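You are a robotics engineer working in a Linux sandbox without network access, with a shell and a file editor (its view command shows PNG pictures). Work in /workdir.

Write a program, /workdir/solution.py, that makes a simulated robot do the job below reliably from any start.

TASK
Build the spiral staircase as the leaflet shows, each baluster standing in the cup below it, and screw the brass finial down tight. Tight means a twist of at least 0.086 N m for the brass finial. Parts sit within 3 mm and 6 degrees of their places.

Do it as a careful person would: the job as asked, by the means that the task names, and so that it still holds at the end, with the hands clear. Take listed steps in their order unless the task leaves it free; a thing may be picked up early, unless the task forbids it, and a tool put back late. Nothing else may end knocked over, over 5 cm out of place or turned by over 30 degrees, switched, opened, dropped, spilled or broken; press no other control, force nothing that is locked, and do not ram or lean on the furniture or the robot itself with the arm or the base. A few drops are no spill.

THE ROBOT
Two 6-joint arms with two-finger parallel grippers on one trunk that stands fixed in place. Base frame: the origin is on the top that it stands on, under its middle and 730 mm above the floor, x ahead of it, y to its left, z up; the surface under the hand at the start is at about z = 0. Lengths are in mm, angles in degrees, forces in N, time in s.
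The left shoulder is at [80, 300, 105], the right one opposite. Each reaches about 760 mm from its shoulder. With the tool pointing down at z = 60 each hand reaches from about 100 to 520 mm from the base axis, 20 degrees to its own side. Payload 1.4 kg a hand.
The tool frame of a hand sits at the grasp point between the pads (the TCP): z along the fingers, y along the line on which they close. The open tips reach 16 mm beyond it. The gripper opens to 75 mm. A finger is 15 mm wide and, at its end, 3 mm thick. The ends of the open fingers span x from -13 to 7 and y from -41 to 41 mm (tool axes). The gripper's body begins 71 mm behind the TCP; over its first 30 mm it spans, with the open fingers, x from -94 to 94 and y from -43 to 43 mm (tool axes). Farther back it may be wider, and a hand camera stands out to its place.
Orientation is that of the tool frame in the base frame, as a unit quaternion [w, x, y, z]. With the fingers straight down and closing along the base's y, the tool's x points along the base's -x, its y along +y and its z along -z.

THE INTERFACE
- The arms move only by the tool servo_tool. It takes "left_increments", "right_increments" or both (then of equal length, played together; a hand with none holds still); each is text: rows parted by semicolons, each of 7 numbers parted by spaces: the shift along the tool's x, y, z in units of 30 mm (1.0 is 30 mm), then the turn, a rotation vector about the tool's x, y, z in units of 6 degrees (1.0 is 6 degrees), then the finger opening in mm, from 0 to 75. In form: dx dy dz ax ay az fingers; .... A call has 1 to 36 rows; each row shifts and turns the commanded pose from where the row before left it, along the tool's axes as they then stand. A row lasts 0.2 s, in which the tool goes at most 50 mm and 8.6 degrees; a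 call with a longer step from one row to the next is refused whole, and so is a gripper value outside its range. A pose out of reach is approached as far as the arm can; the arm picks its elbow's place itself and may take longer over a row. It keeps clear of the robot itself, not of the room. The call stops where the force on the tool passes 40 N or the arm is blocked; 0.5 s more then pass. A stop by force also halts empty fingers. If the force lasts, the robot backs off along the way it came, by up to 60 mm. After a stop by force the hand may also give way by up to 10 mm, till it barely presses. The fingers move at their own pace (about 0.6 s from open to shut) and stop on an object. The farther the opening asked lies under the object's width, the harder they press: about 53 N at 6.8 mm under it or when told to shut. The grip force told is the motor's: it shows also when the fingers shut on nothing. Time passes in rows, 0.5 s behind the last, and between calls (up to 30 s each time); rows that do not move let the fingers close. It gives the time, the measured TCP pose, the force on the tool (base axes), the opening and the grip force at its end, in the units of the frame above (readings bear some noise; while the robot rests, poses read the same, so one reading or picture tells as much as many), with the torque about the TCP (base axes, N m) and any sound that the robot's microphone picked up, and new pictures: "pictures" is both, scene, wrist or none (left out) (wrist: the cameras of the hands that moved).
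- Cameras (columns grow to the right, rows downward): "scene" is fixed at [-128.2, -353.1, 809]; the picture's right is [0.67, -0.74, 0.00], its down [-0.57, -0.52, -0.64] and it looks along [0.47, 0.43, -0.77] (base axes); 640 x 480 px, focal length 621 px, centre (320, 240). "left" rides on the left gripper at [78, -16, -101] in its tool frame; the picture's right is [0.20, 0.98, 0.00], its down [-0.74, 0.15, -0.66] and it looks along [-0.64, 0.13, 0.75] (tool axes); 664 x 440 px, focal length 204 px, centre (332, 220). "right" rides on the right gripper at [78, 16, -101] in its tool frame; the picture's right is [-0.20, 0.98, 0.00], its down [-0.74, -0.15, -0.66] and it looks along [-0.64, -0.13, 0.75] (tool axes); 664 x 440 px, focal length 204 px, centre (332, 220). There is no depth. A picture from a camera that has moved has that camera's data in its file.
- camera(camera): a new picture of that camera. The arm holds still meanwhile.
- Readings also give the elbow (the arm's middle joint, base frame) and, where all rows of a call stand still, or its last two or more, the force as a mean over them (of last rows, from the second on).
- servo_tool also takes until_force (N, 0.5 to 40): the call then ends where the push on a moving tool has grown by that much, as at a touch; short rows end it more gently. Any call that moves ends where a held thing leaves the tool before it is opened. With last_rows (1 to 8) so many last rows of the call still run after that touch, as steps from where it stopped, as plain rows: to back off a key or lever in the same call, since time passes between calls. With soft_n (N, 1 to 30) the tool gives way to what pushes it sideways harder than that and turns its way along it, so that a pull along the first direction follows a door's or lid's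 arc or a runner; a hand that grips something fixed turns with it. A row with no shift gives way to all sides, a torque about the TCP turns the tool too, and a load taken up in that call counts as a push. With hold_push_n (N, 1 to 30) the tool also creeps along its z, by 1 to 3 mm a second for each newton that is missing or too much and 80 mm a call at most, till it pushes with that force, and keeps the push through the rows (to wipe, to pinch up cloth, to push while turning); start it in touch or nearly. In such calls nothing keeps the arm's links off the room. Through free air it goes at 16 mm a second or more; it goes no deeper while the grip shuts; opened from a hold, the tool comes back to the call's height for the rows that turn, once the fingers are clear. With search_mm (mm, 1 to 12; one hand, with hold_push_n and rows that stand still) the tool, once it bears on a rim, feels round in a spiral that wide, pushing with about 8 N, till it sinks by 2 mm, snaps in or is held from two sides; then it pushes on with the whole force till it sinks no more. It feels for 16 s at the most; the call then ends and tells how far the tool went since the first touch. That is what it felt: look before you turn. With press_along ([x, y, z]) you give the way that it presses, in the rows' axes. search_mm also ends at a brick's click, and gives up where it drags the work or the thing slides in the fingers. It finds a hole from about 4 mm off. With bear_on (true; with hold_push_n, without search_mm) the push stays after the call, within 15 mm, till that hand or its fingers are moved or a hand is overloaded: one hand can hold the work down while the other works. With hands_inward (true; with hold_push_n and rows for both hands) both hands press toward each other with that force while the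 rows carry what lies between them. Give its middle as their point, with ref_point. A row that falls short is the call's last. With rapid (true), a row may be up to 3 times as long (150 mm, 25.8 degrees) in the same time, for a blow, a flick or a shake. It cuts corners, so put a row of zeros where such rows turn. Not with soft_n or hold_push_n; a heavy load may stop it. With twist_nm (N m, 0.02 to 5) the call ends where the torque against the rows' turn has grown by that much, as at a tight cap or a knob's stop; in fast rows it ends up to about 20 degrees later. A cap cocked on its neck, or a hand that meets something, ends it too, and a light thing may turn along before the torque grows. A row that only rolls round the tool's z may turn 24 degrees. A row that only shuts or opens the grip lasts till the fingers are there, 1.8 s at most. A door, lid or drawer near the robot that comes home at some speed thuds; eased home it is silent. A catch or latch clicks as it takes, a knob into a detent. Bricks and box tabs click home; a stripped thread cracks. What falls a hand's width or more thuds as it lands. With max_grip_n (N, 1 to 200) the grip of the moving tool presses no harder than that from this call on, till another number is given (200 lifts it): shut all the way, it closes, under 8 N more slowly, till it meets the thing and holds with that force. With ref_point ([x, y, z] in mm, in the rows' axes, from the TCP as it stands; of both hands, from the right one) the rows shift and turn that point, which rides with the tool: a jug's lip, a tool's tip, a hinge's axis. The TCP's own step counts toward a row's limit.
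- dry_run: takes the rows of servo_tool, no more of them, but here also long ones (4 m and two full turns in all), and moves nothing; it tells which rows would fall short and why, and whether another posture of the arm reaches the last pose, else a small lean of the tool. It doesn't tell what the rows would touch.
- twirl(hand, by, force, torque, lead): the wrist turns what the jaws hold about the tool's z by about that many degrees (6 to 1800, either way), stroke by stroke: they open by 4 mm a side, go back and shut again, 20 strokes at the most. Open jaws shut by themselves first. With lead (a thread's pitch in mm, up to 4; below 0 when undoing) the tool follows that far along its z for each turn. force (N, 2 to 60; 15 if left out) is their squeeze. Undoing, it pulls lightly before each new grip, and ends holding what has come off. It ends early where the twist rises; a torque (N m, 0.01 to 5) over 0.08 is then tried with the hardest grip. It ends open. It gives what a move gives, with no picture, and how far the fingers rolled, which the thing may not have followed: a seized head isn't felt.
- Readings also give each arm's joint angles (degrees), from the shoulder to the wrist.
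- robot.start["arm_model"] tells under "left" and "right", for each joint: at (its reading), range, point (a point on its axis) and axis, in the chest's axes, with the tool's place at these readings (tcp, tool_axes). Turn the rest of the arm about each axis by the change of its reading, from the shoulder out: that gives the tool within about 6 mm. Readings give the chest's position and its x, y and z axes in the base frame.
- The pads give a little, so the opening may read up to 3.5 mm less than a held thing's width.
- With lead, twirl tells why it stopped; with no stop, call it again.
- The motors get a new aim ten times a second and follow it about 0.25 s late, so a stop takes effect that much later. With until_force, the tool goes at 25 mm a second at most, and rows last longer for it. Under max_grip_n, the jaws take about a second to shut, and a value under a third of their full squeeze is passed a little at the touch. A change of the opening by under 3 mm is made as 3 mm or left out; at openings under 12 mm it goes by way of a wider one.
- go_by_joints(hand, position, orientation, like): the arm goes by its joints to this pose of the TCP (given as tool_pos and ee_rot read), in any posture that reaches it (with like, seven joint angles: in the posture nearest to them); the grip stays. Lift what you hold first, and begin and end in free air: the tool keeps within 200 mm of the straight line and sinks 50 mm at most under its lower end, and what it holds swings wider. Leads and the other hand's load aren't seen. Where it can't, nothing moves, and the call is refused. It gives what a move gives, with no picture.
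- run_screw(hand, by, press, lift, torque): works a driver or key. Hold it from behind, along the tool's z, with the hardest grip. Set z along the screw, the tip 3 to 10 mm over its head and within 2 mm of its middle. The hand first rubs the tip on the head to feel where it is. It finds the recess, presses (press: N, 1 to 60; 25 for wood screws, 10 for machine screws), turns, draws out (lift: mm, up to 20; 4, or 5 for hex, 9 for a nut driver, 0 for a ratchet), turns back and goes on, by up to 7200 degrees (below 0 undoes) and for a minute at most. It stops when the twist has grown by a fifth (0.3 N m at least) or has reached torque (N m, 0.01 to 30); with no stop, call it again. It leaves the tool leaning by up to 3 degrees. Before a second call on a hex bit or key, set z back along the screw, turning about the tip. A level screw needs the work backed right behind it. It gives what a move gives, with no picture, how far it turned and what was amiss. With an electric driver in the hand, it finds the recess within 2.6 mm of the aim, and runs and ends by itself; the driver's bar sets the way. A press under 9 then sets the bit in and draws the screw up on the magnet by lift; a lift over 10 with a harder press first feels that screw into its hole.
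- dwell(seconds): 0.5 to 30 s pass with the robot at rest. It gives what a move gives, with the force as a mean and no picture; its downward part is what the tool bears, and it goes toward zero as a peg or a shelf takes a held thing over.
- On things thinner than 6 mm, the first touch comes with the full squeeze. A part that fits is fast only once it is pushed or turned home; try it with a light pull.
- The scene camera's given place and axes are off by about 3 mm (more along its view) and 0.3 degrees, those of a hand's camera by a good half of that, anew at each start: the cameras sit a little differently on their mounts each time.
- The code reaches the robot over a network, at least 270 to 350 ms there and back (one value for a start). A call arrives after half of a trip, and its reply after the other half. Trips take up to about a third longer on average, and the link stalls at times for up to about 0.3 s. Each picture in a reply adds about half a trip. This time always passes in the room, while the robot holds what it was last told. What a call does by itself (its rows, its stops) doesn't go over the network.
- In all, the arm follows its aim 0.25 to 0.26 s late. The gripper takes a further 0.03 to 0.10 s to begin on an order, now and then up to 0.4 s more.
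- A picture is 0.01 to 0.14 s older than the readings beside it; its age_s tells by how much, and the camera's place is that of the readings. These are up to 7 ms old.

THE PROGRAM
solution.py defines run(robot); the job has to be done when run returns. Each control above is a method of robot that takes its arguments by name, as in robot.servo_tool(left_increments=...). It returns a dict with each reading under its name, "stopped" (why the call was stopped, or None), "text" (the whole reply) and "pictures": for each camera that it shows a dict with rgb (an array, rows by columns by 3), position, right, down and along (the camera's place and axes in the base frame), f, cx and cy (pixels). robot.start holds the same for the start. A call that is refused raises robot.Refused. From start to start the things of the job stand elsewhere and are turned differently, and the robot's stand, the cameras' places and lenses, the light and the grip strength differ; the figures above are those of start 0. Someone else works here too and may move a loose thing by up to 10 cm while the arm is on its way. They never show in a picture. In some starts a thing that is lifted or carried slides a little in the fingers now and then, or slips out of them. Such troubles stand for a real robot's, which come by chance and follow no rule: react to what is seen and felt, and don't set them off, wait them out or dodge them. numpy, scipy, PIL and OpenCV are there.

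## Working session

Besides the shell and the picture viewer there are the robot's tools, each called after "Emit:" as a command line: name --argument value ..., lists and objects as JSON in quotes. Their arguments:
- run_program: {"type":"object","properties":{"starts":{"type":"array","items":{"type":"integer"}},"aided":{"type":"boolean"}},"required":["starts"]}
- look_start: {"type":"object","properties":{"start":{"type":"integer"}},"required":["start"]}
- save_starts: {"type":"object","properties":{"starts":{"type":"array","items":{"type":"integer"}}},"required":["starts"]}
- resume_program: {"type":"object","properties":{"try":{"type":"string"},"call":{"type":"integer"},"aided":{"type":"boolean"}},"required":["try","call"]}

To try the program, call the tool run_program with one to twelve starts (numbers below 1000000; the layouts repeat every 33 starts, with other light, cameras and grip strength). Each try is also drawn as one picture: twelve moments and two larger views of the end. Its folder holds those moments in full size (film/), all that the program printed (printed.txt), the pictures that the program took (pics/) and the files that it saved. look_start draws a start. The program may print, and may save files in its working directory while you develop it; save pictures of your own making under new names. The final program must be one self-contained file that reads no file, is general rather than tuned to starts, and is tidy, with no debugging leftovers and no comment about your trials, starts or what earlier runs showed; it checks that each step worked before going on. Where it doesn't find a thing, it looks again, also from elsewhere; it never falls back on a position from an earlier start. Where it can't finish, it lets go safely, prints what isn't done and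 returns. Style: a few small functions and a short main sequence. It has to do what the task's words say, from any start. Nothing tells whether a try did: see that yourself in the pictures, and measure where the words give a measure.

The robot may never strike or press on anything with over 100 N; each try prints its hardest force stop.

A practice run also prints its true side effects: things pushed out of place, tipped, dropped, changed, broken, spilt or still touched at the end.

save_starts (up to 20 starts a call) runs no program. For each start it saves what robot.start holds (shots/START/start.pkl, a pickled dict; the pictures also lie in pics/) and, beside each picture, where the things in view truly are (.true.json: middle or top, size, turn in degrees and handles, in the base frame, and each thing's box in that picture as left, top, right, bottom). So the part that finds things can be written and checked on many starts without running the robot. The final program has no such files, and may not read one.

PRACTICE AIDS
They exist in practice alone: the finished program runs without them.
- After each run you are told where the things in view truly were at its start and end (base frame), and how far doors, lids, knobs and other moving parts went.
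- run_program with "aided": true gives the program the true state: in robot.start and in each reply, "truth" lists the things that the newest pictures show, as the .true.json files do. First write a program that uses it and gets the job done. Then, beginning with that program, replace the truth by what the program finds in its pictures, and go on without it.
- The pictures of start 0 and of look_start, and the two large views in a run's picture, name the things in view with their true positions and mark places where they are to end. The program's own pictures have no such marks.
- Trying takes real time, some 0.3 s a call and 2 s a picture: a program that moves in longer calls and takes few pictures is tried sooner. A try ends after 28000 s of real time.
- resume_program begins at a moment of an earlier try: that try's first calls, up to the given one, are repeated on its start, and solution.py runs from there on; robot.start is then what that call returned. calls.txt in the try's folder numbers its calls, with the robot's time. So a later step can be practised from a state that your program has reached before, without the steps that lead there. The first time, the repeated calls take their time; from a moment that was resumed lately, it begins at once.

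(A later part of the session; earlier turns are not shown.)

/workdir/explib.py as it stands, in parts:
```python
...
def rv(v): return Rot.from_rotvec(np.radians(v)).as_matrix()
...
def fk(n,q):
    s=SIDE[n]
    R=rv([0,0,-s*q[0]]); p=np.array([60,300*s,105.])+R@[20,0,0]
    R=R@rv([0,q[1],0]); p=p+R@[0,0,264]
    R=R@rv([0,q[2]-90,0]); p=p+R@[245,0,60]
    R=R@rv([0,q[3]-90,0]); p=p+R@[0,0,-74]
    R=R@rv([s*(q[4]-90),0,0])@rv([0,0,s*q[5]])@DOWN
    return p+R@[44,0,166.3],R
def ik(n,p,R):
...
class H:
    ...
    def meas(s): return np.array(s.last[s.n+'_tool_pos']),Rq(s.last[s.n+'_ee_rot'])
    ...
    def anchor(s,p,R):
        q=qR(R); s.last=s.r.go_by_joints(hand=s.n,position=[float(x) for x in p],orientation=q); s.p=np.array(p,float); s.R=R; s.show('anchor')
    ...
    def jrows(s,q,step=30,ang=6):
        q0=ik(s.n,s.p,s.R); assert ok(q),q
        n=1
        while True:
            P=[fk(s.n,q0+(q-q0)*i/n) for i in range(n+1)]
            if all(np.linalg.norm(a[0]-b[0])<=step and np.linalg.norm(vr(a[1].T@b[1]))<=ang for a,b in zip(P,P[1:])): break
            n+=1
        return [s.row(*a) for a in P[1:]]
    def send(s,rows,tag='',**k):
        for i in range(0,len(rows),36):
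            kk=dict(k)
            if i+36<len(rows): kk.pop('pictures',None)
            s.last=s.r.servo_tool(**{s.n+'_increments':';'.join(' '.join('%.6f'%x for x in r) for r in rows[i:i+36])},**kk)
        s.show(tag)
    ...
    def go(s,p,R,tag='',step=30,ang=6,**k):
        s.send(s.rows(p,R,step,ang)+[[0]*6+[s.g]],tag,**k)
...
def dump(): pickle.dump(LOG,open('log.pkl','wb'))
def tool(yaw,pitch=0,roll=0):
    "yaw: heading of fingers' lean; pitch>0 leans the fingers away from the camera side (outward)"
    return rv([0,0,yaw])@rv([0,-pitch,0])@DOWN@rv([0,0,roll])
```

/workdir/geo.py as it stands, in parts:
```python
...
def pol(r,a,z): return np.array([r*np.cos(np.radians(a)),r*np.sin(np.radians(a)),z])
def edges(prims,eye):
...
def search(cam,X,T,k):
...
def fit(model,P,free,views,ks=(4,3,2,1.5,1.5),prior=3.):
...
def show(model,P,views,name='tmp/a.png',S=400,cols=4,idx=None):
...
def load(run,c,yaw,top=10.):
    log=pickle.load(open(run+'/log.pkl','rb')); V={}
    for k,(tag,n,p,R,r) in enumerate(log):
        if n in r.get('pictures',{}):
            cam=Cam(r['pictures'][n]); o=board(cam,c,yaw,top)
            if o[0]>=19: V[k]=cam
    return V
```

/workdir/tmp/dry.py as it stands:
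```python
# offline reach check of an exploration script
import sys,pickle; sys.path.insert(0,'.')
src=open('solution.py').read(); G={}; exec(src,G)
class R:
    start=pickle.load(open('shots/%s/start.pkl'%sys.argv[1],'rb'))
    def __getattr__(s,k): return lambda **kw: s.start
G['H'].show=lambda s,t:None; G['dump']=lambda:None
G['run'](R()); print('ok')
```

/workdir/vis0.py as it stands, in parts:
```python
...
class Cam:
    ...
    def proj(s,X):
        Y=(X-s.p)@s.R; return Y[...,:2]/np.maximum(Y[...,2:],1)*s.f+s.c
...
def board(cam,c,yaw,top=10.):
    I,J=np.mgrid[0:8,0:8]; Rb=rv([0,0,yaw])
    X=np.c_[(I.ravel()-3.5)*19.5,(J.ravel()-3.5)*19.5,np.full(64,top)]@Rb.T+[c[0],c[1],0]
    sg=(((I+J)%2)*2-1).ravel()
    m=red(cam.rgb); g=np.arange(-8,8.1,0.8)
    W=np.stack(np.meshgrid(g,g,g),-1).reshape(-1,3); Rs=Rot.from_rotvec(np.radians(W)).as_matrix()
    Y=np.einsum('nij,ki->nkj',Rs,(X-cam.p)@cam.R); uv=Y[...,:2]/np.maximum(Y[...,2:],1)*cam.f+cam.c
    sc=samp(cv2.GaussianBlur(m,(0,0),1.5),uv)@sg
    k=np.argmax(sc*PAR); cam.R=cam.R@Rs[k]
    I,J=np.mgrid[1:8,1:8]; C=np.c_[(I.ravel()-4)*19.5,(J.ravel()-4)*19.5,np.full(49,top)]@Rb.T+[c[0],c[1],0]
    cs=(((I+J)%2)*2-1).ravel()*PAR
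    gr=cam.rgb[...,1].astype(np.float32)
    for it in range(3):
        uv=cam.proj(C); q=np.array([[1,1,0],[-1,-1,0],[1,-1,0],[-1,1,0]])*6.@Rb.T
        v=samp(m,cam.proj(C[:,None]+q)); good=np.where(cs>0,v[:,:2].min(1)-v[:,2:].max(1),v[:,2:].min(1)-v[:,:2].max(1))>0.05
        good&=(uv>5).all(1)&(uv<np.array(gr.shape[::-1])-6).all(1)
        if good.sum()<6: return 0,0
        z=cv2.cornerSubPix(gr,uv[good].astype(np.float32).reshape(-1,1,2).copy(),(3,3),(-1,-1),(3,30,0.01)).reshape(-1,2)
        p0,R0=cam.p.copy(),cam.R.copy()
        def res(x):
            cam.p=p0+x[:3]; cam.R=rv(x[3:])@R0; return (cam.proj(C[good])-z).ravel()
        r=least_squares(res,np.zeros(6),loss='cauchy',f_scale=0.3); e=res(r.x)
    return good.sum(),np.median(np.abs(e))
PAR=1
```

Emit:
run_program --starts '[1]' --aided true

```text
start 1: the program ran to its end; ended at 50 s after 22 calls; force stops 0; side effects: none; picture: runs/006_start1/film.png
truly, at the start (base frame, mm): tiled stair base middle [376.0, 416.0, 109.0], turned 90.0 degrees; stair tread middle [270.0, 268.0, 42.0], turned -90.0 degrees; stair tread middle [144.0, 606.0, 35.0], turned 114.0 degrees; stair tread middle [365.0, 283.0, 40.0], turned 8.0 degrees; stair tread middle [142.0, 222.0, 35.0], turned 80.0 degrees; stair tread middle [454.0, 268.0, 42.0], turned -90.0 degrees; stair tread middle [460.0, 154.0, 42.0], turned -161.0 degrees; stair tread middle [111.0, 435.0, 35.0], turned -160.0 degrees; stair landing middle [369.0, 568.0, 42.0], turned 90.0 degrees; pole sleeve middle [242.0, 420.0, 33.0], turned -90.0 degrees; newel post middle [242.0, 370.0, 39.0], turned -90.0 degrees; brass finial middle [236.0, 627.0, 11.0], turned 82.0 degrees; door gable middle [435.0, -354.0, 74.0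], turned 0.0 degrees; potting bench middle [312.0, -375.0, 22.0], turned -90.0 degrees; crested ridge middle [445.0, -190.0, 21.0], turned -90.0 degrees; cactus house footing middle [320.0, -190.0, 56.0], turned -90.0 degrees
truly, at the end (base frame, mm): tiled stair base middle [376.0, 416.0, 109.0], turned 90.0 degrees; stair tread middle [270.0, 268.0, 42.0], turned -90.0 degrees; stair tread middle [144.0, 606.0, 35.0], turned 114.0 degrees; stair tread middle [365.0, 283.0, 40.0], turned 8.0 degrees; stair tread middle [142.0, 222.0, 35.0], turned 80.0 degrees; stair tread middle [454.0, 268.0, 42.0], turned -90.0 degrees; stair tread middle [460.0, 154.0, 42.0], turned -161.0 degrees; stair landing middle [369.0, 568.0, 42.0], turned 90.0 degrees; pole sleeve middle [242.0, 420.0, 33.0], turned -90.0 degrees; newel post middle [242.0, 370.0, 39.0], turned -90.0 degrees; brass finial middle [236.0, 627.0, 11.0], turned 82.0 degrees; door gable middle [435.0, -354.0, 74.0], turned 0.0 degrees; potting bench middle [312.0, -375.0, 22.0], turned -90.0 degrees; crested ridge middle [445.0, -190.0, 21.0], turned -90.0 degrees; cactus house footing middle [320.0, -190.0, 56.0], turned -90.0 degrees; blue cactus planter middle [243.0, -331.0, 17.0], turned -87.0 degrees
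2.4 -7.8] dq [ 0.3  0.6  1.1  0.5  1.3 -3.3] F [-0.5, -1.0, -2.7] o 74.9  
a l t 3.0 cmd [300. 590. 140.] err [0.  0.1 3.7] dq [ 0.2 -0.8  0.3 -0.5  0.7  1.1] F [-6.1, -7.1, -3.9] o 74.9  
a l t 4.6 cmd [350. 570. 120.] err [-1.7 -1.1  9. ] dq [ 0.2 -0.9 -0.7  0.8  0.9  1.3] F [-0.9, -0.6, 1.8] o 74.9  
a l t 6.5 cmd [365. 575. 120.] err [-0.8 -1.1 -8.1] dq [ 0.5  1.5 -0.7  0.9  1.2  0.8] F [3.8, 3.8, 0.7] o 74.9  
a l t 9.3 cmd [365. 560. 120.] err [4.8 3.7 4.2] dq [-0.3 -1.   0.6 -2.  -0.7  0.6] F [-6.4, -5.7, -3.9] o 74.9  
a l t 13.2 cmd [365. 560. 120.] err [ 0.   0.2 -7.7] dq [-0.2  1.5 -0.5  0.7 -0.7 -1. ] F [4.7, 4.8, 1.5] o 74.9  
a l t 15.8 cmd [365. 575. 120.] err [ 1.2 -3.6  0.5] dq [ 0.3 -0.9  1.3 -1.  -0.7 -1. ] F [-4.8, -4.4, -2.7] o 74.9  
a l t 18.9 cmd [300. 560. 140.] err [ 3.7  4.6 -4.7] dq [ 0.3  1.5 -0.8 -0.6  0.8  0.8] F [4.0, 4.1, 1.4] o 74.9  
a l t 20.8 cmd [280. 450. 130.] err [-0.6  0.  -2.3] dq [-0.4  0.7 -0.1  0.4 -0.8 -1.3] F [2.9, 3.5, 2.0] o 74.9  
a l t 22.4 cmd [270. 400. 110.] err [-2.7  2.5  1.1] dq [-0.1  0.5 -0.8  1.2  0.9 -0.8] F [1.1, 1.7, 2.3] o 74.9  
a l t 24.9 cmd [270. 400. 110.] err [-2.3 -0.2 -3.2] dq [ 0.5 -0.7  1.3 -1.1  1.1  1.4] F [-3.3, -2.9, -2.7] o 74.9  
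a l t 28.8 cmd [270. 400. 110.] err [2.1 0.2 1.3] dq [-0.3  0.1 -0.3 -0.2 -1.  -1.1] F [-0.2, 1.8, 0.7] o 74.9  
a l t 31.6 cmd [290. 400. 120.] err [-0.3  0.5  0.8] dq [ 0.6  0.6 -0.9  0.9  1.3  1. ] F [3.7, 1.2, 2.6] o 74.9  
a l t 33.5 cmd [290. 400. 240.] err [2.4 1.6 0. ] dq [-0.5 -0.4  0.6 -1.2 -1.  -0.9] F [-2.7, -0.2, -3.4] o 74.9  
a l t 35.2 cmd [360. 410. 245.] err [-5.5 -4.6 -3.7] dq [ 0.2 -0.8  1.3  0.6 -0.3 -0.3] F [-3.6, -0.3, -4.2] o 74.9  
a l t 36.8 cmd [410. 420. 255.] err [-0.4 -0.1  0.1] dq [-0.2 -0.7  1.1 -0.9 -0.4 -0.6] F [-4.2, -1.2, -4.2] o 74.9  
a l t 39.1 cmd [420. 420. 270.] err [ 0.2 -0.3 -0.2] dq [ 0.4 -0.5  0.5 -0.7  1.2  1.1] F [-3.1, -3.5, -4.0] o 74.9  
a l t 41.2 cmd [300. 340. 250.] err [4.  3.3 5.8] dq [-1.1  0.7 -1.4 -0.1 -1.3 -1.7] F [2.3, 3.1, 3.6] o 74.9  
a l t 43.2 cmd [290. 300. 130.] err [1.  0.3 4.9] dq [-0.5  0.  -1.1  0.7 -0.7 -0.8] F [-1.2, 0.9, 1.1] o 74.9  
a l t 44.9 cmd [370. 290. 120.] err [-4.4  1.  -2.4] dq [-0.4 -0.1  0.5  0.5 -0.8 -0.7] F [-4.4, -0.2, -2.8] o 74.9  
a l t 47.1 cmd [380. 280. 120.] err [ 1.3 -0.9 -1.3] dq [ 0.7  1.4 -1.4  1.3  1.2  1. ] F [5.0, -1.9, 2.2] o 74.9  
a l t 50.0 cmd [300. 260. 110.] err [ 7.5 -2.1  1.2] dq [-0.6  1.  -0.7 -1.3 -0.8 -1.4] F [2.9, 0.8, 0.6] o 74.9
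```

```bash
cd /workdir; cat > tmp/g3.py <<'EOF'
import sys; sys.path.insert(0,'.')
from geo import *
V=load('runs/006_start1',[376,416],90,14); print(list(V))
P=dict(x=361,y=538,z=5,yaw=90,hr=9,hh=17,br=3,Rb=61,rb=1.8,zt=73,kr=2.6,ra=-27,rz=55.7,rz0=70.5,rr=1.5,rR=62,a1=30,a2=60,hz=70.5,R=68,p0=-4,p1=64,pz=17)
def land(P,i):
    g=P.get; B=pol(g('Rb'),0,0); B1=pol(g('Rb'),g('a1'),0); B2=pol(g('Rb'),g('a2'),0)
    pr=[('rod',[0,0,0],[0,0,g('hh')],g('hr'),4),('ring',[0,0,g('hh')],g('hr')),('ring',[0,0,g('hh')],g('br')),('front',[0,0,0],g('hr')),
        ('rod',B+[0,0,g('rz0')],pol(g('rR'),g('ra'),g('rz')),g('rr')),('rod',B+[0,0,g('hz')],B1+[0,0,g('hz')],g('rr')),('rod',B2+[0,0,g('hz')],B1+[0,0,g('hz')],g('rr'))]
    for b in (B,B1,B2): pr+=[('rod',b+[0,0,18],b+[0,0,66],g('rb')),('ball',b+[0,0,g('zt')],g('kr'))]
    return pr,(rv([0,0,g('yaw')]),np.array([g('x'),g('y'),g('z')]))
P['x']=369+14; 
views=[V[k] for k in V if k<=7]
P=fit(land,P,['x','y','z','yaw'],views,ks=(8,6,4,3))
show(land,P,views,cols=3)
EOF
python3 tmp/g3.py
```

```text
[1, 2, 3, 4, 5, 7, 8, 9, 10, 11, 12, 13, 14, 18, 19, 21]
med 1.302 783 {'x': 386.66, 'y': 540.15, 'z': 1.18, 'yaw': 85.79}
```

View /workdir/tmp/a.png

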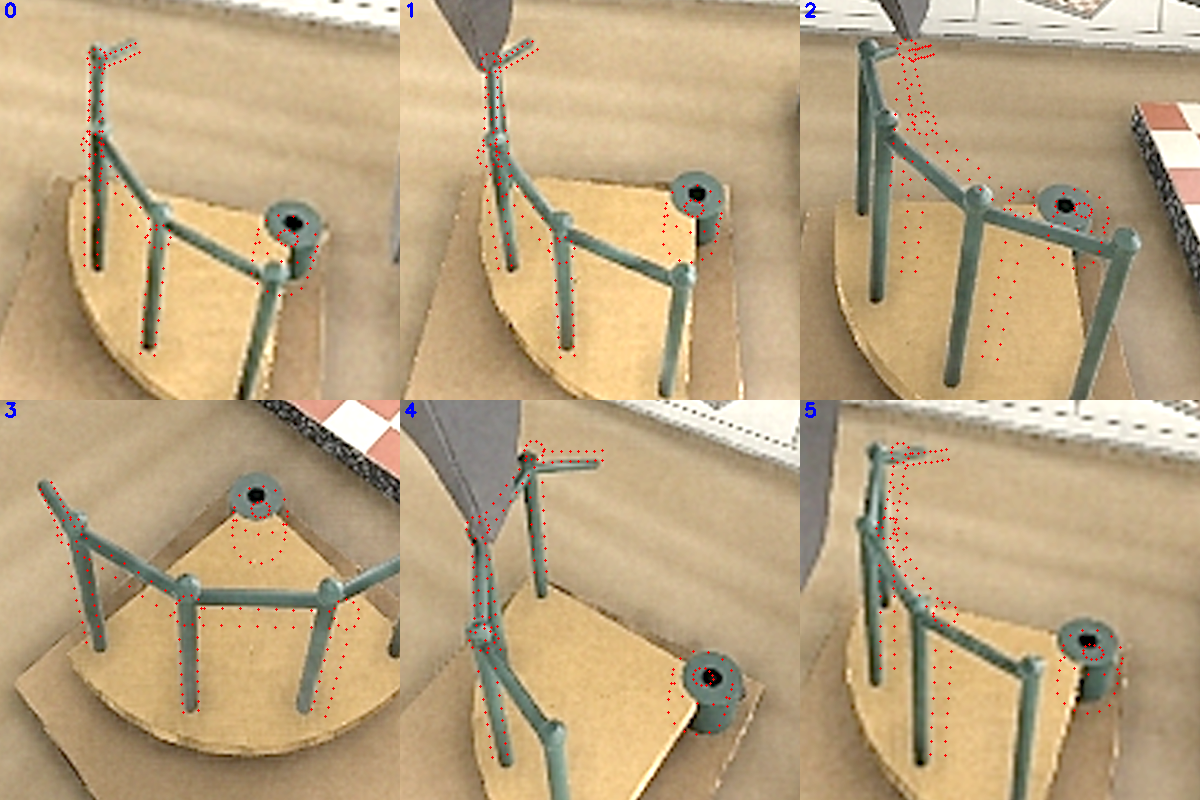

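```bash
cd /workdir; python3 - <<'EOF'
s=open('vis0.py').read()
s=s.replace("    return good.sum(),np.median(np.abs(e))","    cam.C=C[good]; cam.z=z\n    return good.sum(),np.median(np.abs(e))")
s=s.replace("g=np.arange(-8,8.1,0.8)","g=np.arange(-3.6,3.7,0.6)")
open('vis0.py','w').write(s)
s=open('geo.py').read()
s+='''
def refit_cams(model,P,views,k=2):
    for i,c in enumerate(views):
        prims,(R,t)=model(P,i); X,T=edges(prims,R.T@(c.p-t)); X=X@R.T+t; z,n,g=search(c,X,T@R.T,k); p0,R0=c.p.copy(),c.R.copy()
        def res(x):
            c.p=p0+x[:3]; c.R=rv(x[3:])@R0
            return np.r_[((c.proj(X)-z)*n).sum(1)[g],2*(c.proj(c.C)-c.z).ravel()]
        r=least_squares(res,np.zeros(6),loss='cauchy',f_scale=.2*k); res(r.x)
'''
open('geo.py','w').write(s)
EOF
cat > tmp/g3.py <<'EOF'
import sys; sys.path.insert(0,'.')
from geo import *
V=load('runs/006_start1',[376,416],90,14); print(list(V))
P=dict(x=386,y=538,z=5,yaw=90,hr=9,hh=17,br=3,Rb=61,rb=1.8,zt=73,kr=2.6,ra=-27,rz=55.7,rz0=70.5,rr=1.5,rR=62,a1=28,a2=56,a3=84,hz=70.5,R=68,p0=-4,p1=90,pz=17)
def land(P,i):
    g=P.get; B=[pol(g('Rb'),a,0) for a in (0,g('a1'),g('a2'),g('a3'))]
    pr=[('back',[0,0,g('hh')],g('hr')),('ring',[0,0,g('hh')],g('br')),
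        ('rod',B[0]+[0,0,g('rz0')],pol(g('rR'),g('ra'),g('rz')),g('rr')),('line',pol(12,g('p0'),17),pol(68,g('p0'),17)),('line',pol(12,g('p1'),17),pol(68,g('p1'),17))]
    for a,b in zip(B,B[1:]): pr+=[('rod',a+[0,0,g('hz')],b+[0,0,g('hz')],g('rr'))]
    for b in B: pr+=[('rod',b+[0,0,18],b+[0,0,66],g('rb')),('back',b+[0,0,g('zt')],g('kr'))]
    return pr,(rv([0,0,g('yaw')]),np.array([g('x'),g('y'),g('z')]))
views=[V[k] for k in V if k<=7]
P=fit(land,P,['x','y','z','yaw'],views,ks=(6,4,3))
for it in range(4):
    P=fit(land,P,['x','y','z','yaw','a1','a2','a3','hz','Rb','rz0','rz','rR','br','hr','rb','rr','p0','p1'],views,ks=(3,2) if it<2 else (1.5,))
    refit_cams(land,P,views,3 if it<2 else 1.5)
show(land,P,views,cols=6,S=280,name='tmp/b.png')
P=dict(x=242,y=420,z=5,sr=6.5,sh=56,sb=3.2,nx=242,ny=370,nr=3.5,nt=63,nc=4.5,hz=13,hr=6)
def sl(P,i):
    g=P.get; a=np.array([g('x'),g('y'),0]); b=np.array([g('nx'),g('ny'),0])
    return [('rod',a+[0,0,5],a+[0,0,61],g('sr')),('ring',a+[0,0,5+g('sh')],g('sr')),('ring',a+[0,0,5+g('sh')],g('sb')),('front',a+[0,0,g('z')],g('sr')),
      ('rod',b+[0,0,15],b+[0,0,65],g('nr')),('ring',b+[0,0,5+g('nt')],g('nc')),('front',b+[0,0,g('hz')],g('nr'))],(np.eye(3),np.zeros(3))
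views=[V[k] for k in V if 8<=k<=12]
for it in range(3):
    P=fit(sl,P,list(P),views,ks=(4,3,2) if it<1 else (1.5,)); refit_cams(sl,P,views,2)
show(sl,P,views,cols=4,S=420,name='tmp/c.png',idx=[0,1,2,3])
Image.fromarray(np.vstack([np.array(Image.open('tmp/b.png'))[:280],np.array(Image.open('tmp/c.png'))])).save('tmp/c.png')
EOF
python3 tmp/g3.py; ls runs/006_start1/pics/*.png | xargs -n1 basename | tr '\n' ' '
```

```text
[1, 2, 3, 4, 5, 7, 8, 9, 10, 11, 12, 13, 14, 18, 19, 21]
med 1.126 935 {'x': 388.02, 'y': 539.73, 'z': 5.83, 'yaw': 89.22}
med 0.337 968 {'x': 389.98, 'y': 539.33, 'z': 4.82, 'yaw': 90.96, 'a1': 26.53, 'a2': 53.32, 'a3': 80.25, 'hz': 70.22, 'Rb': 61.25, 'rz0': 71.28, 'rz': 54.46, 'rR': 61.39, 'br': 2.94, 'hr': 8.92, 'rb': 1.73, 'rr': 1.42, 'p0': -4.5, 'p1': 85.61}
med 0.283 971 {'x': 389.61, 'y': 539.62, 'z': 5.43, 'yaw': 90.73, 'a1': 26.55, 'a2': 53.54, 'a3': 80.69, 'hz': 69.45, 'Rb': 60.77, 'rz0': 70.1, 'rz': 54.68, 'rR': 61.4, 'br': 2.97, 'hr': 8.91, 'rb': 1.75, 'rr': 1.47, 'p0': -4.18, 'p1': 85.87}
med 0.243 953 {'x': 389.59, 'y': 539.6, 'z': 5.48, 'yaw': 90.6, 'a1': 26.7, 'a2': 53.62, 'a3': 80.76, 'hz': 69.5, 'Rb': 60.79, 'rz0': 69.77, 'rz': 54.64, 'rR': 61.39, 'br': 2.96, 'hr': 8.93, 'rb': 1.74, 'rr': 1.48, 'p0': -4.04, 'p1': 85.95}
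med 0.238 954 {'x': 389.56, 'y': 539.62, 'z': 5.52, 'yaw': 90.57, 'a1': 26.73, 'a2': 53.64, 'a3': 80.78, 'hz': 69.51, 'Rb': 60.77, 'rz0': 69.72, 'rz': 54.52, 'rR': 61.38, 'br': 2.97, 'hr': 8.93, 'rb': 1.74, 'rr': 1.49, 'p0': -4.06, 'p1': 85.91}
med 0.312 227 {'x': 242.56, 'y': 419.71, 'z': 4.18, 'sr': 6.51, 'sh': 55.65, 'sb': 3.91, 'nx': 240.42, 'ny': 372.22, 'nr': 3.8, 'nt': 66.99, 'nc': 4.23, 'hz': 19.79, 'hr': 6.0}
med 0.23 216 {'x': 242.48, 'y': 419.76, 'z': 4.35, 'sr': 6.47, 'sh': 55.85, 'sb': 3.91, 'nx': 240.42, 'ny': 372.19, 'nr': 3.78, 'nt': 67.01, 'nc': 4.22, 'hz': 19.85, 'hr': 6.0}
med 0.221 221 {'x': 242.64, 'y': 419.69, 'z': 3.95, 'sr': 6.48, 'sh': 55.65, 'sb': 3.89, 'nx': 240.4, 'ny': 372.2, 'nr': 3.79, 'nt': 67.15, 'nc': 4.22, 'hz': 20.0, 'hr': 6.0}
000_left.png 000_right.png 000_scene.png 002_left.png 003_left.png 004_left.png 006_left.png 007_left.png 009_left.png 010_left.png 012_left.png 013_left.png 014_left.png 016_left.png 017_left.png 019_left.png 020_left.png 021_left.png 023_left.png 025_left.png 027_left.png 028_left.png 029_left.png 
```

View /workdir/tmp/c.png

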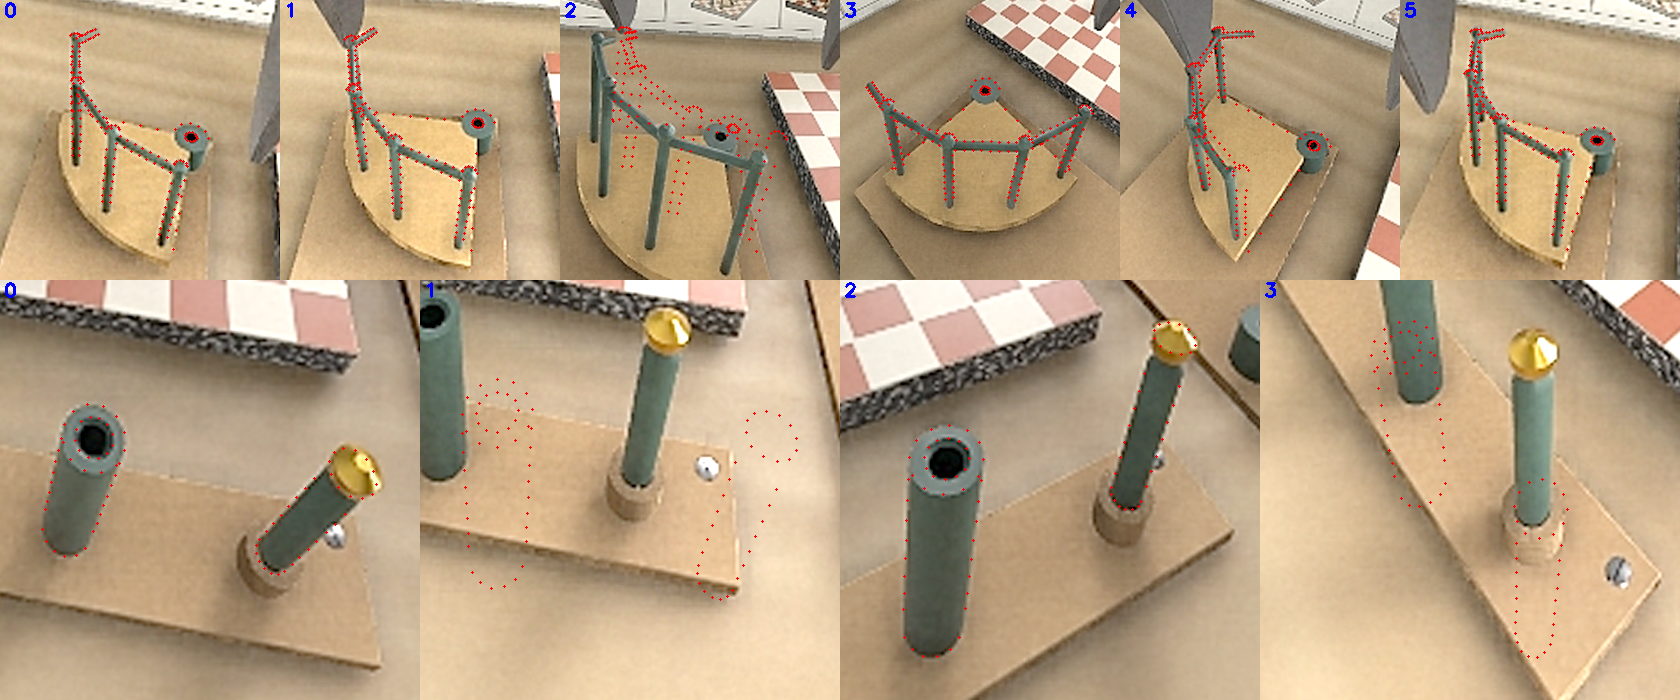

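```bash
cd /workdir
python3 - <<'EOF'
import sys; sys.path.insert(0,'.')
from geo import *
log=pickle.load(open('runs/006_start1/log.pkl','rb'))
tiles=[]
for k,X,w in [(13,[376,416,210],40),(14,[376,416,210],60),(15,[376,416,210],110),(16,[376,416,210],110),(7,[236,627,11],90),(19,[365,283,40],200),(20,[365,283,40],220),(21,[270,268,42],220)]:
    c=Cam(log[k][4]['pictures']['left']); u=c.proj(np.array(X,float)); z=400/w; o=u-w/2
    im=cv2.warpAffine(c.rgb,np.array([[z,0,-o[0]*z],[0,z,-o[1]*z]]),(400,400),flags=cv2.INTER_CUBIC)[::-1,::-1]
    tiles.append(im); print(k,np.linalg.norm(c.p-X))
Image.fromarray(np.vstack([np.hstack(tiles[:4]),np.hstack(tiles[4:])])).save('tmp/a.png')
EOF
```

```text
13 218.71424279182185
14 162.89125206713834
15 122.54990820070002
16 115.53306885909332
7 220.49707481052894
19 182.10137286687325
20 159.40028230840747
21 149.3420570368575
```

View /workdir/tmp/a.png

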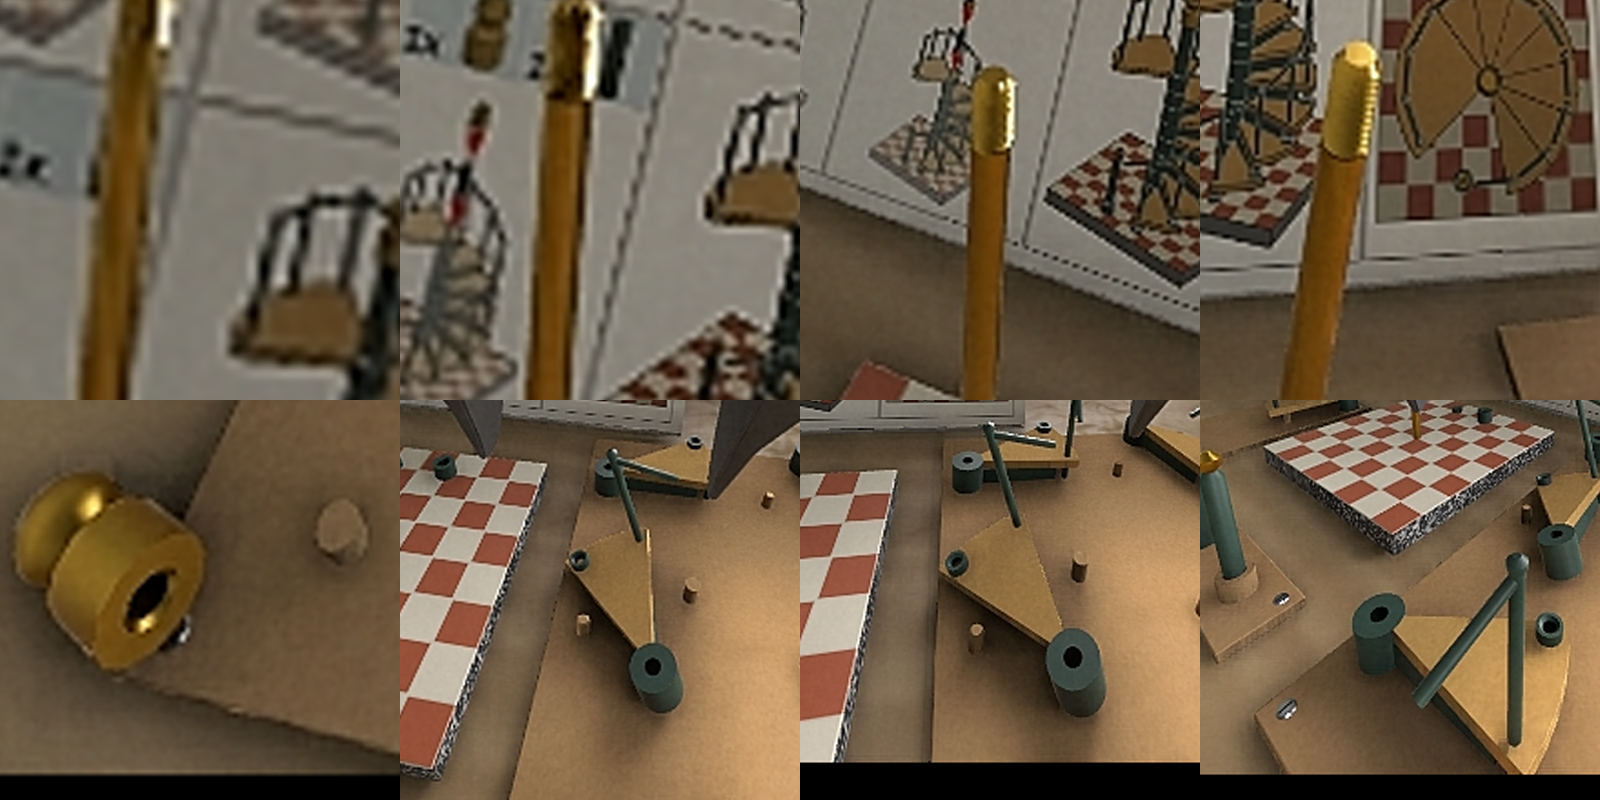

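```bash
cd /workdir
cat > exp4.py <<'EOF'
D=np.array([.4,1.,1.05,1.1,.95,.95])
def settle(L,q,n=4,tag='s',**k):
    d=np.array([D,D]).copy()
    for i in range(n):
        c=ik(L.n,L.p,L.R); q0=ik(L.n,*L.meas()); e=q-q0
        mv=np.abs(e)>.08
        if not mv.any(): break
        s=np.sign(e); c2=np.where(mv,q+s*np.where(s>0,d[0],d[1]),c)
        L.send(L.jrows(c2,20,4)+[[0]*6+[L.g]],tag)
        q1=ik(L.n,*L.meas()); lag=(c2-q1)*s
        for j in range(6):
            if mv[j]: d[0 if s[j]>0 else 1,j]=lag[j]+(.1 if abs(q1[j]-q0[j])<.05 else 0)
        print('   res',i,q-q1,fk(L.n,q)[0]-L.meas()[0])
def run(robot):
    L=H(robot,'left'); Rr=H(robot,'right'); P=dict(pictures='wrist')
    L.anchor([380,300,140],tool(0,10))
    Rr.anchor([380,-300,140],tool(0,10))
    L.go([300,260,260],tool(-10,50),'a')
    for p in [[340,150,270],[341,150,270],[341,149,270],[339,149,270],[339,151,266],[339,151,240],[339,151,200],[339,151,160],[339,151,120],[338,151,120],[338,150,120],[338,150,240]]:
        settle(L,ik('left',p,tool(-30,55))); L.send([[0]*6+[75]],'pic',**P)
    L.go([260,60,290],tool(-20,45),'a')
    Rr.go([300,-200,260],tool(30,45),'r')
    Rr.go([225,-10,330],tool(70,50),'r',**P)
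    Rr.go([160,-20,330],tool(70,50),'r',**P)
    L.g=0; L.go([260,60,290],tool(-20,45),'a',**P); Rr.go([160,-20,330],tool(70,50),'r',**P)
    Rr.go([225,-10,330],tool(70,50),'r',**P)
    Rr.go([280,-30,330],tool(100,50),'r',**P)
    Rr.go([280,-30,390],tool(100,55),'r',**P)
    L.g=35; L.go([260,60,290],tool(-20,45),'a',**P)
    dump()
EOF
cat explib.py exp4.py > solution.py; python3 tmp/dry.py 11 | tail -1
```

```text
   res 1 [ 26.67 -48.92  28.62 -35.35  -1.71  -2.6 ] [ -57.2 -144.4  155.1]Traceback (most recent call last):
  File "/workdir/tmp/dry.py", line 8, in <module>
    G['run'](R()); print('ok')
    ~~~~~~~~^^^^^
  File "<string>", line 96, in run
  File "<string>", line 85, in settle
  File "<string>", line 52, in jrows
AssertionError: [  81.13 -122.84  163.36  -28.03   83.14   -7.95]
```

Emit:
run_program --starts '[22]' --aided true

```text
start 22: the program crashed; ended at 97 s after 70 calls; force stops 0; side effects: none; picture: runs/007_start22/film.png
truly, at the start (base frame, mm): tiled stair base middle [360.0, 107.0, 109.0], turned -84.0 degrees; stair tread middle [127.0, 111.0, 35.0], turned -5.0 degrees; stair tread middle [170.0, -100.0, 35.0], turned 15.0 degrees; stair tread middle [362.0, -32.0, 42.0], turned -90.0 degrees; stair tread middle [362.0, -129.0, 42.0], turned -90.0 degrees; stair tread middle [454.0, -32.0, 42.0], turned -90.0 degrees; stair tread middle [454.0, -129.0, 42.0], turned -90.0 degrees; stair tread middle [345.0, 261.0, 40.0], turned 79.0 degrees; stair landing middle [453.0, 258.0, 33.0], turned 86.0 degrees; pole sleeve middle [242.0, 120.0, 33.0], turned -90.0 degrees; newel post middle [242.0, 70.0, 39.0], turned -90.0 degrees; brass finial middle [167.0, 10.0, 9.0], turned 92.0 degrees; glazed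 side panel middle [433.0, -294.0, 45.0], turned -90.0 degrees; glazed side panel middle [471.0, -294.0, 45.0], turned -90.0 degrees; glazed roof panel middle [352.0, -282.0, 9.0], turned -90.0 degrees; glazed roof panel middle [260.0, -282.0, 9.0], turned -90.0 degrees
truly, at the end (base frame, mm): tiled stair base middle [360.0, 107.0, 109.0], turned -84.0 degrees; stair tread middle [127.0, 111.0, 35.0], turned -5.0 degrees; stair tread middle [170.0, -100.0, 35.0], turned 15.0 degrees; stair tread middle [362.0, -32.0, 42.0], turned -90.0 degrees; stair tread middle [362.0, -129.0, 42.0], turned -90.0 degrees; stair tread middle [454.0, -32.0, 42.0], turned -90.0 degrees; stair tread middle [454.0, -129.0, 42.0], turned -90.0 degrees; stair tread middle [345.0, 261.0, 40.0], turned 79.0 degrees; stair landing middle [453.0, 258.0, 33.0], turned 86.0 degrees; pole sleeve middle [242.0, 120.0, 33.0], turned -90.0 degrees; newel post middle [242.0, 70.0, 39.0], turned -90.0 degrees; brass finial middle [167.0, 10.0, 9.0], turned 92.0 degrees; glazed roof panel middle [260.0, -282.0, 9.0], turned -90.0 degrees; staircase leaflet middle [619.0, 155.0, 133.0], turned -90.0 degrees; glazed roof panel middle [352.0, -282.0, 9.0], turned -90.0 degrees; glazed side panel middle [433.0, -294.0, 45.0], turned -90.0 degrees
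cmd [346.2 149.6 127.9] err [-8.6  0.6 -9.8] dq [ 0.4 -0.5  1.2  1.2 -0.5 -0.3] F [-3.5, 0.3, -2.7] o 75.1  
s l t 78.1 cmd [339.4 150.7 239.1] err [ 0.9 -0.7 -0.4] dq [-0.4 -0.4  0.8 -1.1 -0.7  0.5] F [-1.9, 1.0, -3.5] o 75.1  
   res 0 [-0.01 -0.69  0.35 -0.08 -0.25  0.51] [-2.3  0.   1.3]
s l t 79.3 cmd [328.5 148.6 234.4] err [7.4 0.4 6.9] dq [-0.4  0.7 -1.1 -0.8  0.6 -0.5] F [3.8, -0.3, 2.7] o 75.1  
   res 1 [-0.03  0.24  0.15 -0.34  0.46 -0.47] [ 2.1  1.  -1.3]
s l t 80.5 cmd [339.7 149.2 233. ] err [-2.9  1.   4.1] dq [-0.3 -0.3 -1.   1.4 -0.5  0.7] F [-0.2, 0.9, 1.7] o 75.1  
   res 2 [-0.09 -0.   -0.33 -0.19 -0.09 -0.18] [ 1.2 -0.2  2.9]
s l t 81.8 cmd [343.8 148.5 247.4] err [-5.7  2.6 -9.4] dq [ 0.2 -0.3  0.9  1.3  0.6  0.4] F [-2.8, -0.5, -3.3] o 75.1  
   res 3 [ 0.1  -0.05 -0.21 -0.06 -0.12  0.18] [-0.1 -1.1  2. ]
pic l t 82.8 cmd [343.8 148.5 247.4] err [-5.7  2.6 -9.3] dq [ 0.2 -0.3  0.9  1.3  0.6  0.4] F [-2.5, 0.4, -2.9] o 75.1  
a l t 84.9 cmd [260.  60. 290.] err [-0.5 -2.8 -1.4] dq [ 0.  -0.5  1.  -1.4 -0.9 -0.9] F [-0.9, 3.9, -5.6] o 75.1  
r r t 87.5 cmd [ 300. -200.  260.] err [-1.  -4.2  0.9] dq [-0.7  0.1 -0.6  1.   0.4  0.2] F [2.1, -0.4, 3.4] o 75.1  
r r t 90.2 cmd [225. -10. 330.] err [  5.7 -10.8  -6.7] dq [-1.  -0.5  0.9  1.2  1.7 -0. ] F [0.4, -5.8, -7.5] o 74.8  
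r r t 91.9 cmd [160. -20. 330.] err [0.  1.6 2. ] dq [-0.3  0.4 -0.7  0.2 -0.9 -0.7] F [3.2, 2.2, 4.5] o 75.1  
a l t 93.7 cmd [260.  60. 290.] err [-3.2  4.5 -3.2] dq [ 0.  -0.4  0.6  1.  -0.3 -0.3] F [0.3, 3.5, -4.2] o 0.0  
r r t 95.1 cmd [160. -20. 330.] err [0.4 1.4 1.8] dq [-0.2  0.4 -0.7  0.2 -0.7 -0.5] F [2.0, 1.9, 3.8] o 75.1  
r r t 96.8 cmd [225. -10. 330.] err [-2.7 -5.4 -6.2] dq [ 0.2 -0.5  1.   1.   0.8  0.7] F [-2.3, -2.0, -5.6] o 75.1  
Traceback (most recent call last):
  File "solution.py", line 103, in run
    Rr.go([280,-30,330],tool(100,50),'r',**P)
    ~~~~~^^^^^^^^^^^^^^^^^^^^^^^^^^^^^^^^^^^^
  File "solution.py", line 70, in go
    s.send(s.rows(p,R,step,ang)+[[0]*6+[s.g]],tag,**k)
           ~~~~~~^^^^^^^^^^^^^^
  File "solution.py", line 48, in rows
    assert ok(ik(s.n,pp,RR)),(pp,ik(s.n,pp,RR))
           ~~^^^^^^^^^^^^^^^
AssertionError: (array([280., -30., 330.]), array([ 36.01,  12.13,  48.3 ,  91.98,  46.49, -52.8 ]))
```

```bash
cd /workdir; grep "res" runs/007_start22/printed.txt | head -46 | cut -c1-90; ls runs/007_start22/pics/*.png | xargs -n1 basename | tail -7| tr '\n' ' '
```

```text
   res 0 [-0.01 -0.67  0.05 -0.1   0.58  0.46] [-0.8  2.   3.4]
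   res 1 [-0.15  0.65  0.01  0.24 -0.23 -0.28] [ 1.2 -0.2 -4.2]
   res 2 [ 0.23  0.15  0.29 -0.07  0.1  -0.  ] [-0.2 -1.  -2.6]
   res 3 [-0.14 -0.1  -0.44 -0.49 -0.39  0.12] [ 1.4 -1.2  5.1]
   res 0 [-0.06  0.05  0.26 -0.22 -0.15 -0.06] [ 0.4 -0.3 -1.4]
   res 1 [ 0.14 -0.04 -0.41  0.2   0.6   0.01] [0.3 0.9 2.5]
   res 2 [ 0.01 -0.09  0.14 -0.62 -0.01  0.13] [ 1.2 -0.8  1.3]
   res 3 [ 0.01  0.36 -0.14 -0.26 -0.18  0.02] [ 1.5 -1.4 -0.1]
   res 0 [-0.19 -0.42 -0.04  0.06  0.19 -0.27] [-0.3  2.2  2.3]
   res 1 [ 0.1   0.61 -0.14  0.26 -0.72  0.23] [-0.3 -3.  -3. ]
   res 2 [-0.17 -0.3   0.21 -0.21 -0.02 -0.39] [0.1 1.3 0.7]
   res 3 [ 0.22 -0.22 -0.28 -0.07  0.75  0.36] [0.3 0.6 3.3]
   res 0 [ 0.13  0.36  0.17 -0.25 -0.18 -0.49] [ 1.  -1.5 -2.3]
   res 1 [-0.34 -0.65 -0.31  0.02  0.31  0.13] [-0.   3.   5.5]
   res 2 [ 0.21  0.01 -0.1   0.18  0.02 -0.  ] [-0.9 -0.8  0.1]
   res 3 [ 0.09  0.16 -0.13  0.2  -0.04  0.06] [-0.3 -0.6 -0.5]
   res 0 [-0.16  0.63 -0.52  0.11  0.18  0.48] [ 2.4 -0.1  0.1]
   res 1 [ 0.19 -0.64 -0.04 -0.12 -0.24 -0.37] [-1.9 -0.7  4. ]
   res 2 [ 0.02 -0.42  0.02 -0.06  0.37  0.11] [-0.5  1.2  2.2]
   res 3 [-0.15  0.38  0.02  0.24 -0.3  -0.27] [ 0.4  0.  -2.8]
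   res 0 [-0.05  0.6  -0.48 -0.02 -0.03  0.17] [ 2.1 -1.   0.4]
   res 1 [-0.04 -0.68  0.01  0.04  0.44 -0.27] [-0.7  2.3  3.3]
   res 2 [ 0.06 -0.26  0.19  0.16 -0.68  0.08] [-2.4 -1.4 -0.5]
   res 3 [-0.02  0.09  0.24 -0.11  0.51  0.2 ] [ 0.8  1.2 -1.9]
   res 0 [ 0.06  0.39 -0.2  -0.43 -0.49 -0.2 ] [ 1.4 -2.5  0.8]
   res 1 [ 0.07 -0.63 -0.06  0.26  0.23  0.35] [-1.5  0.8  2.9]
   res 2 [ 0.19 -0.17  0.21 -0.3   0.06 -0.07] [-0.3 -0.8  0.2]
   res 3 [-0.15  0.03  0.21 -0.18 -0.11 -0.43] [ 0.5  0.7 -1.2]
   res 0 [-0.03  0.25  0.08 -0.47  0.17  0.18] [ 1.5 -0.2 -0.5]
   res 1 [ 0.05 -0.48 -0.47  0.5  -0.42 -0.4 ] [-1.  -0.8  4.5]
   res 2 [ 0.02  0.4  -0.28  0.07  0.29  0.23] [ 1.2  0.  -0.2]
   res 3 [-0.06 -0.05  0.29 -0.22 -0.23 -0.27] [-0.3  0.  -1.2]
   res 0 [-0.01 -0.25 -0.51 -0.2   0.18  0.37] [ 2.4 -0.9  5.6]
   res 1 [ 0.16  0.27 -0.02  0.35 -0.31 -0.37] [-1.5 -0.9 -2.3]
   res 2 [-0.15 -0.08  0.06 -0.18  0.34  0.1 ] [1.1 1.4 0.5]
   res 3 [ 0.1   0.05  0.07 -0.12 -0.05 -0.08] [-0.2 -0.6 -0.4]
   res 0 [-0.01  0.42 -0.38  0.15 -0.34 -0.17] [ 0.6 -1.2  0.2]
   res 1 [-0.08 -0.53 -0.17 -0.42  0.42  0.3 ] [2.3 0.4 5.2]
   res 2 [-0.14 -0.07  0.12 -0.24  0.13 -0.31] [0.9 1.1 0.2]
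   res 3 [ 0.1  -0.12  0.08  0.5  -0.02  0.21] [-2.   0.2 -1.5]
   res 0 [-0.45  0.14 -0.06  0.04 -1.02 -0.54] [ 0.1 -0.1 -0.4]
   res 1 [-0.09 -0.39 -0.07 -0.03  0.38  0.24] [0.9 1.1 2.6]
   res 2 [ 0.04  0.26 -0.32 -0.3   0.36  0.13] [ 2.3 -0.4  1.9]
   res 3 [ 0.04 -0.17 -0.15 -0.04 -0.01 -0.34] [ 0.6 -0.3  2.1]
   res 0 [-0.01 -0.69  0.35 -0.08 -0.25  0.51] [-2.3  0.   1.3]
   res 1 [-0.03  0.24  0.15 -0.34  0.46 -0.47] [ 2.1  1.  -1.3]
071_left.png 077_left.png 081_right.png 082_right.png 083_left.png 085_right.png 086_right.png 
```

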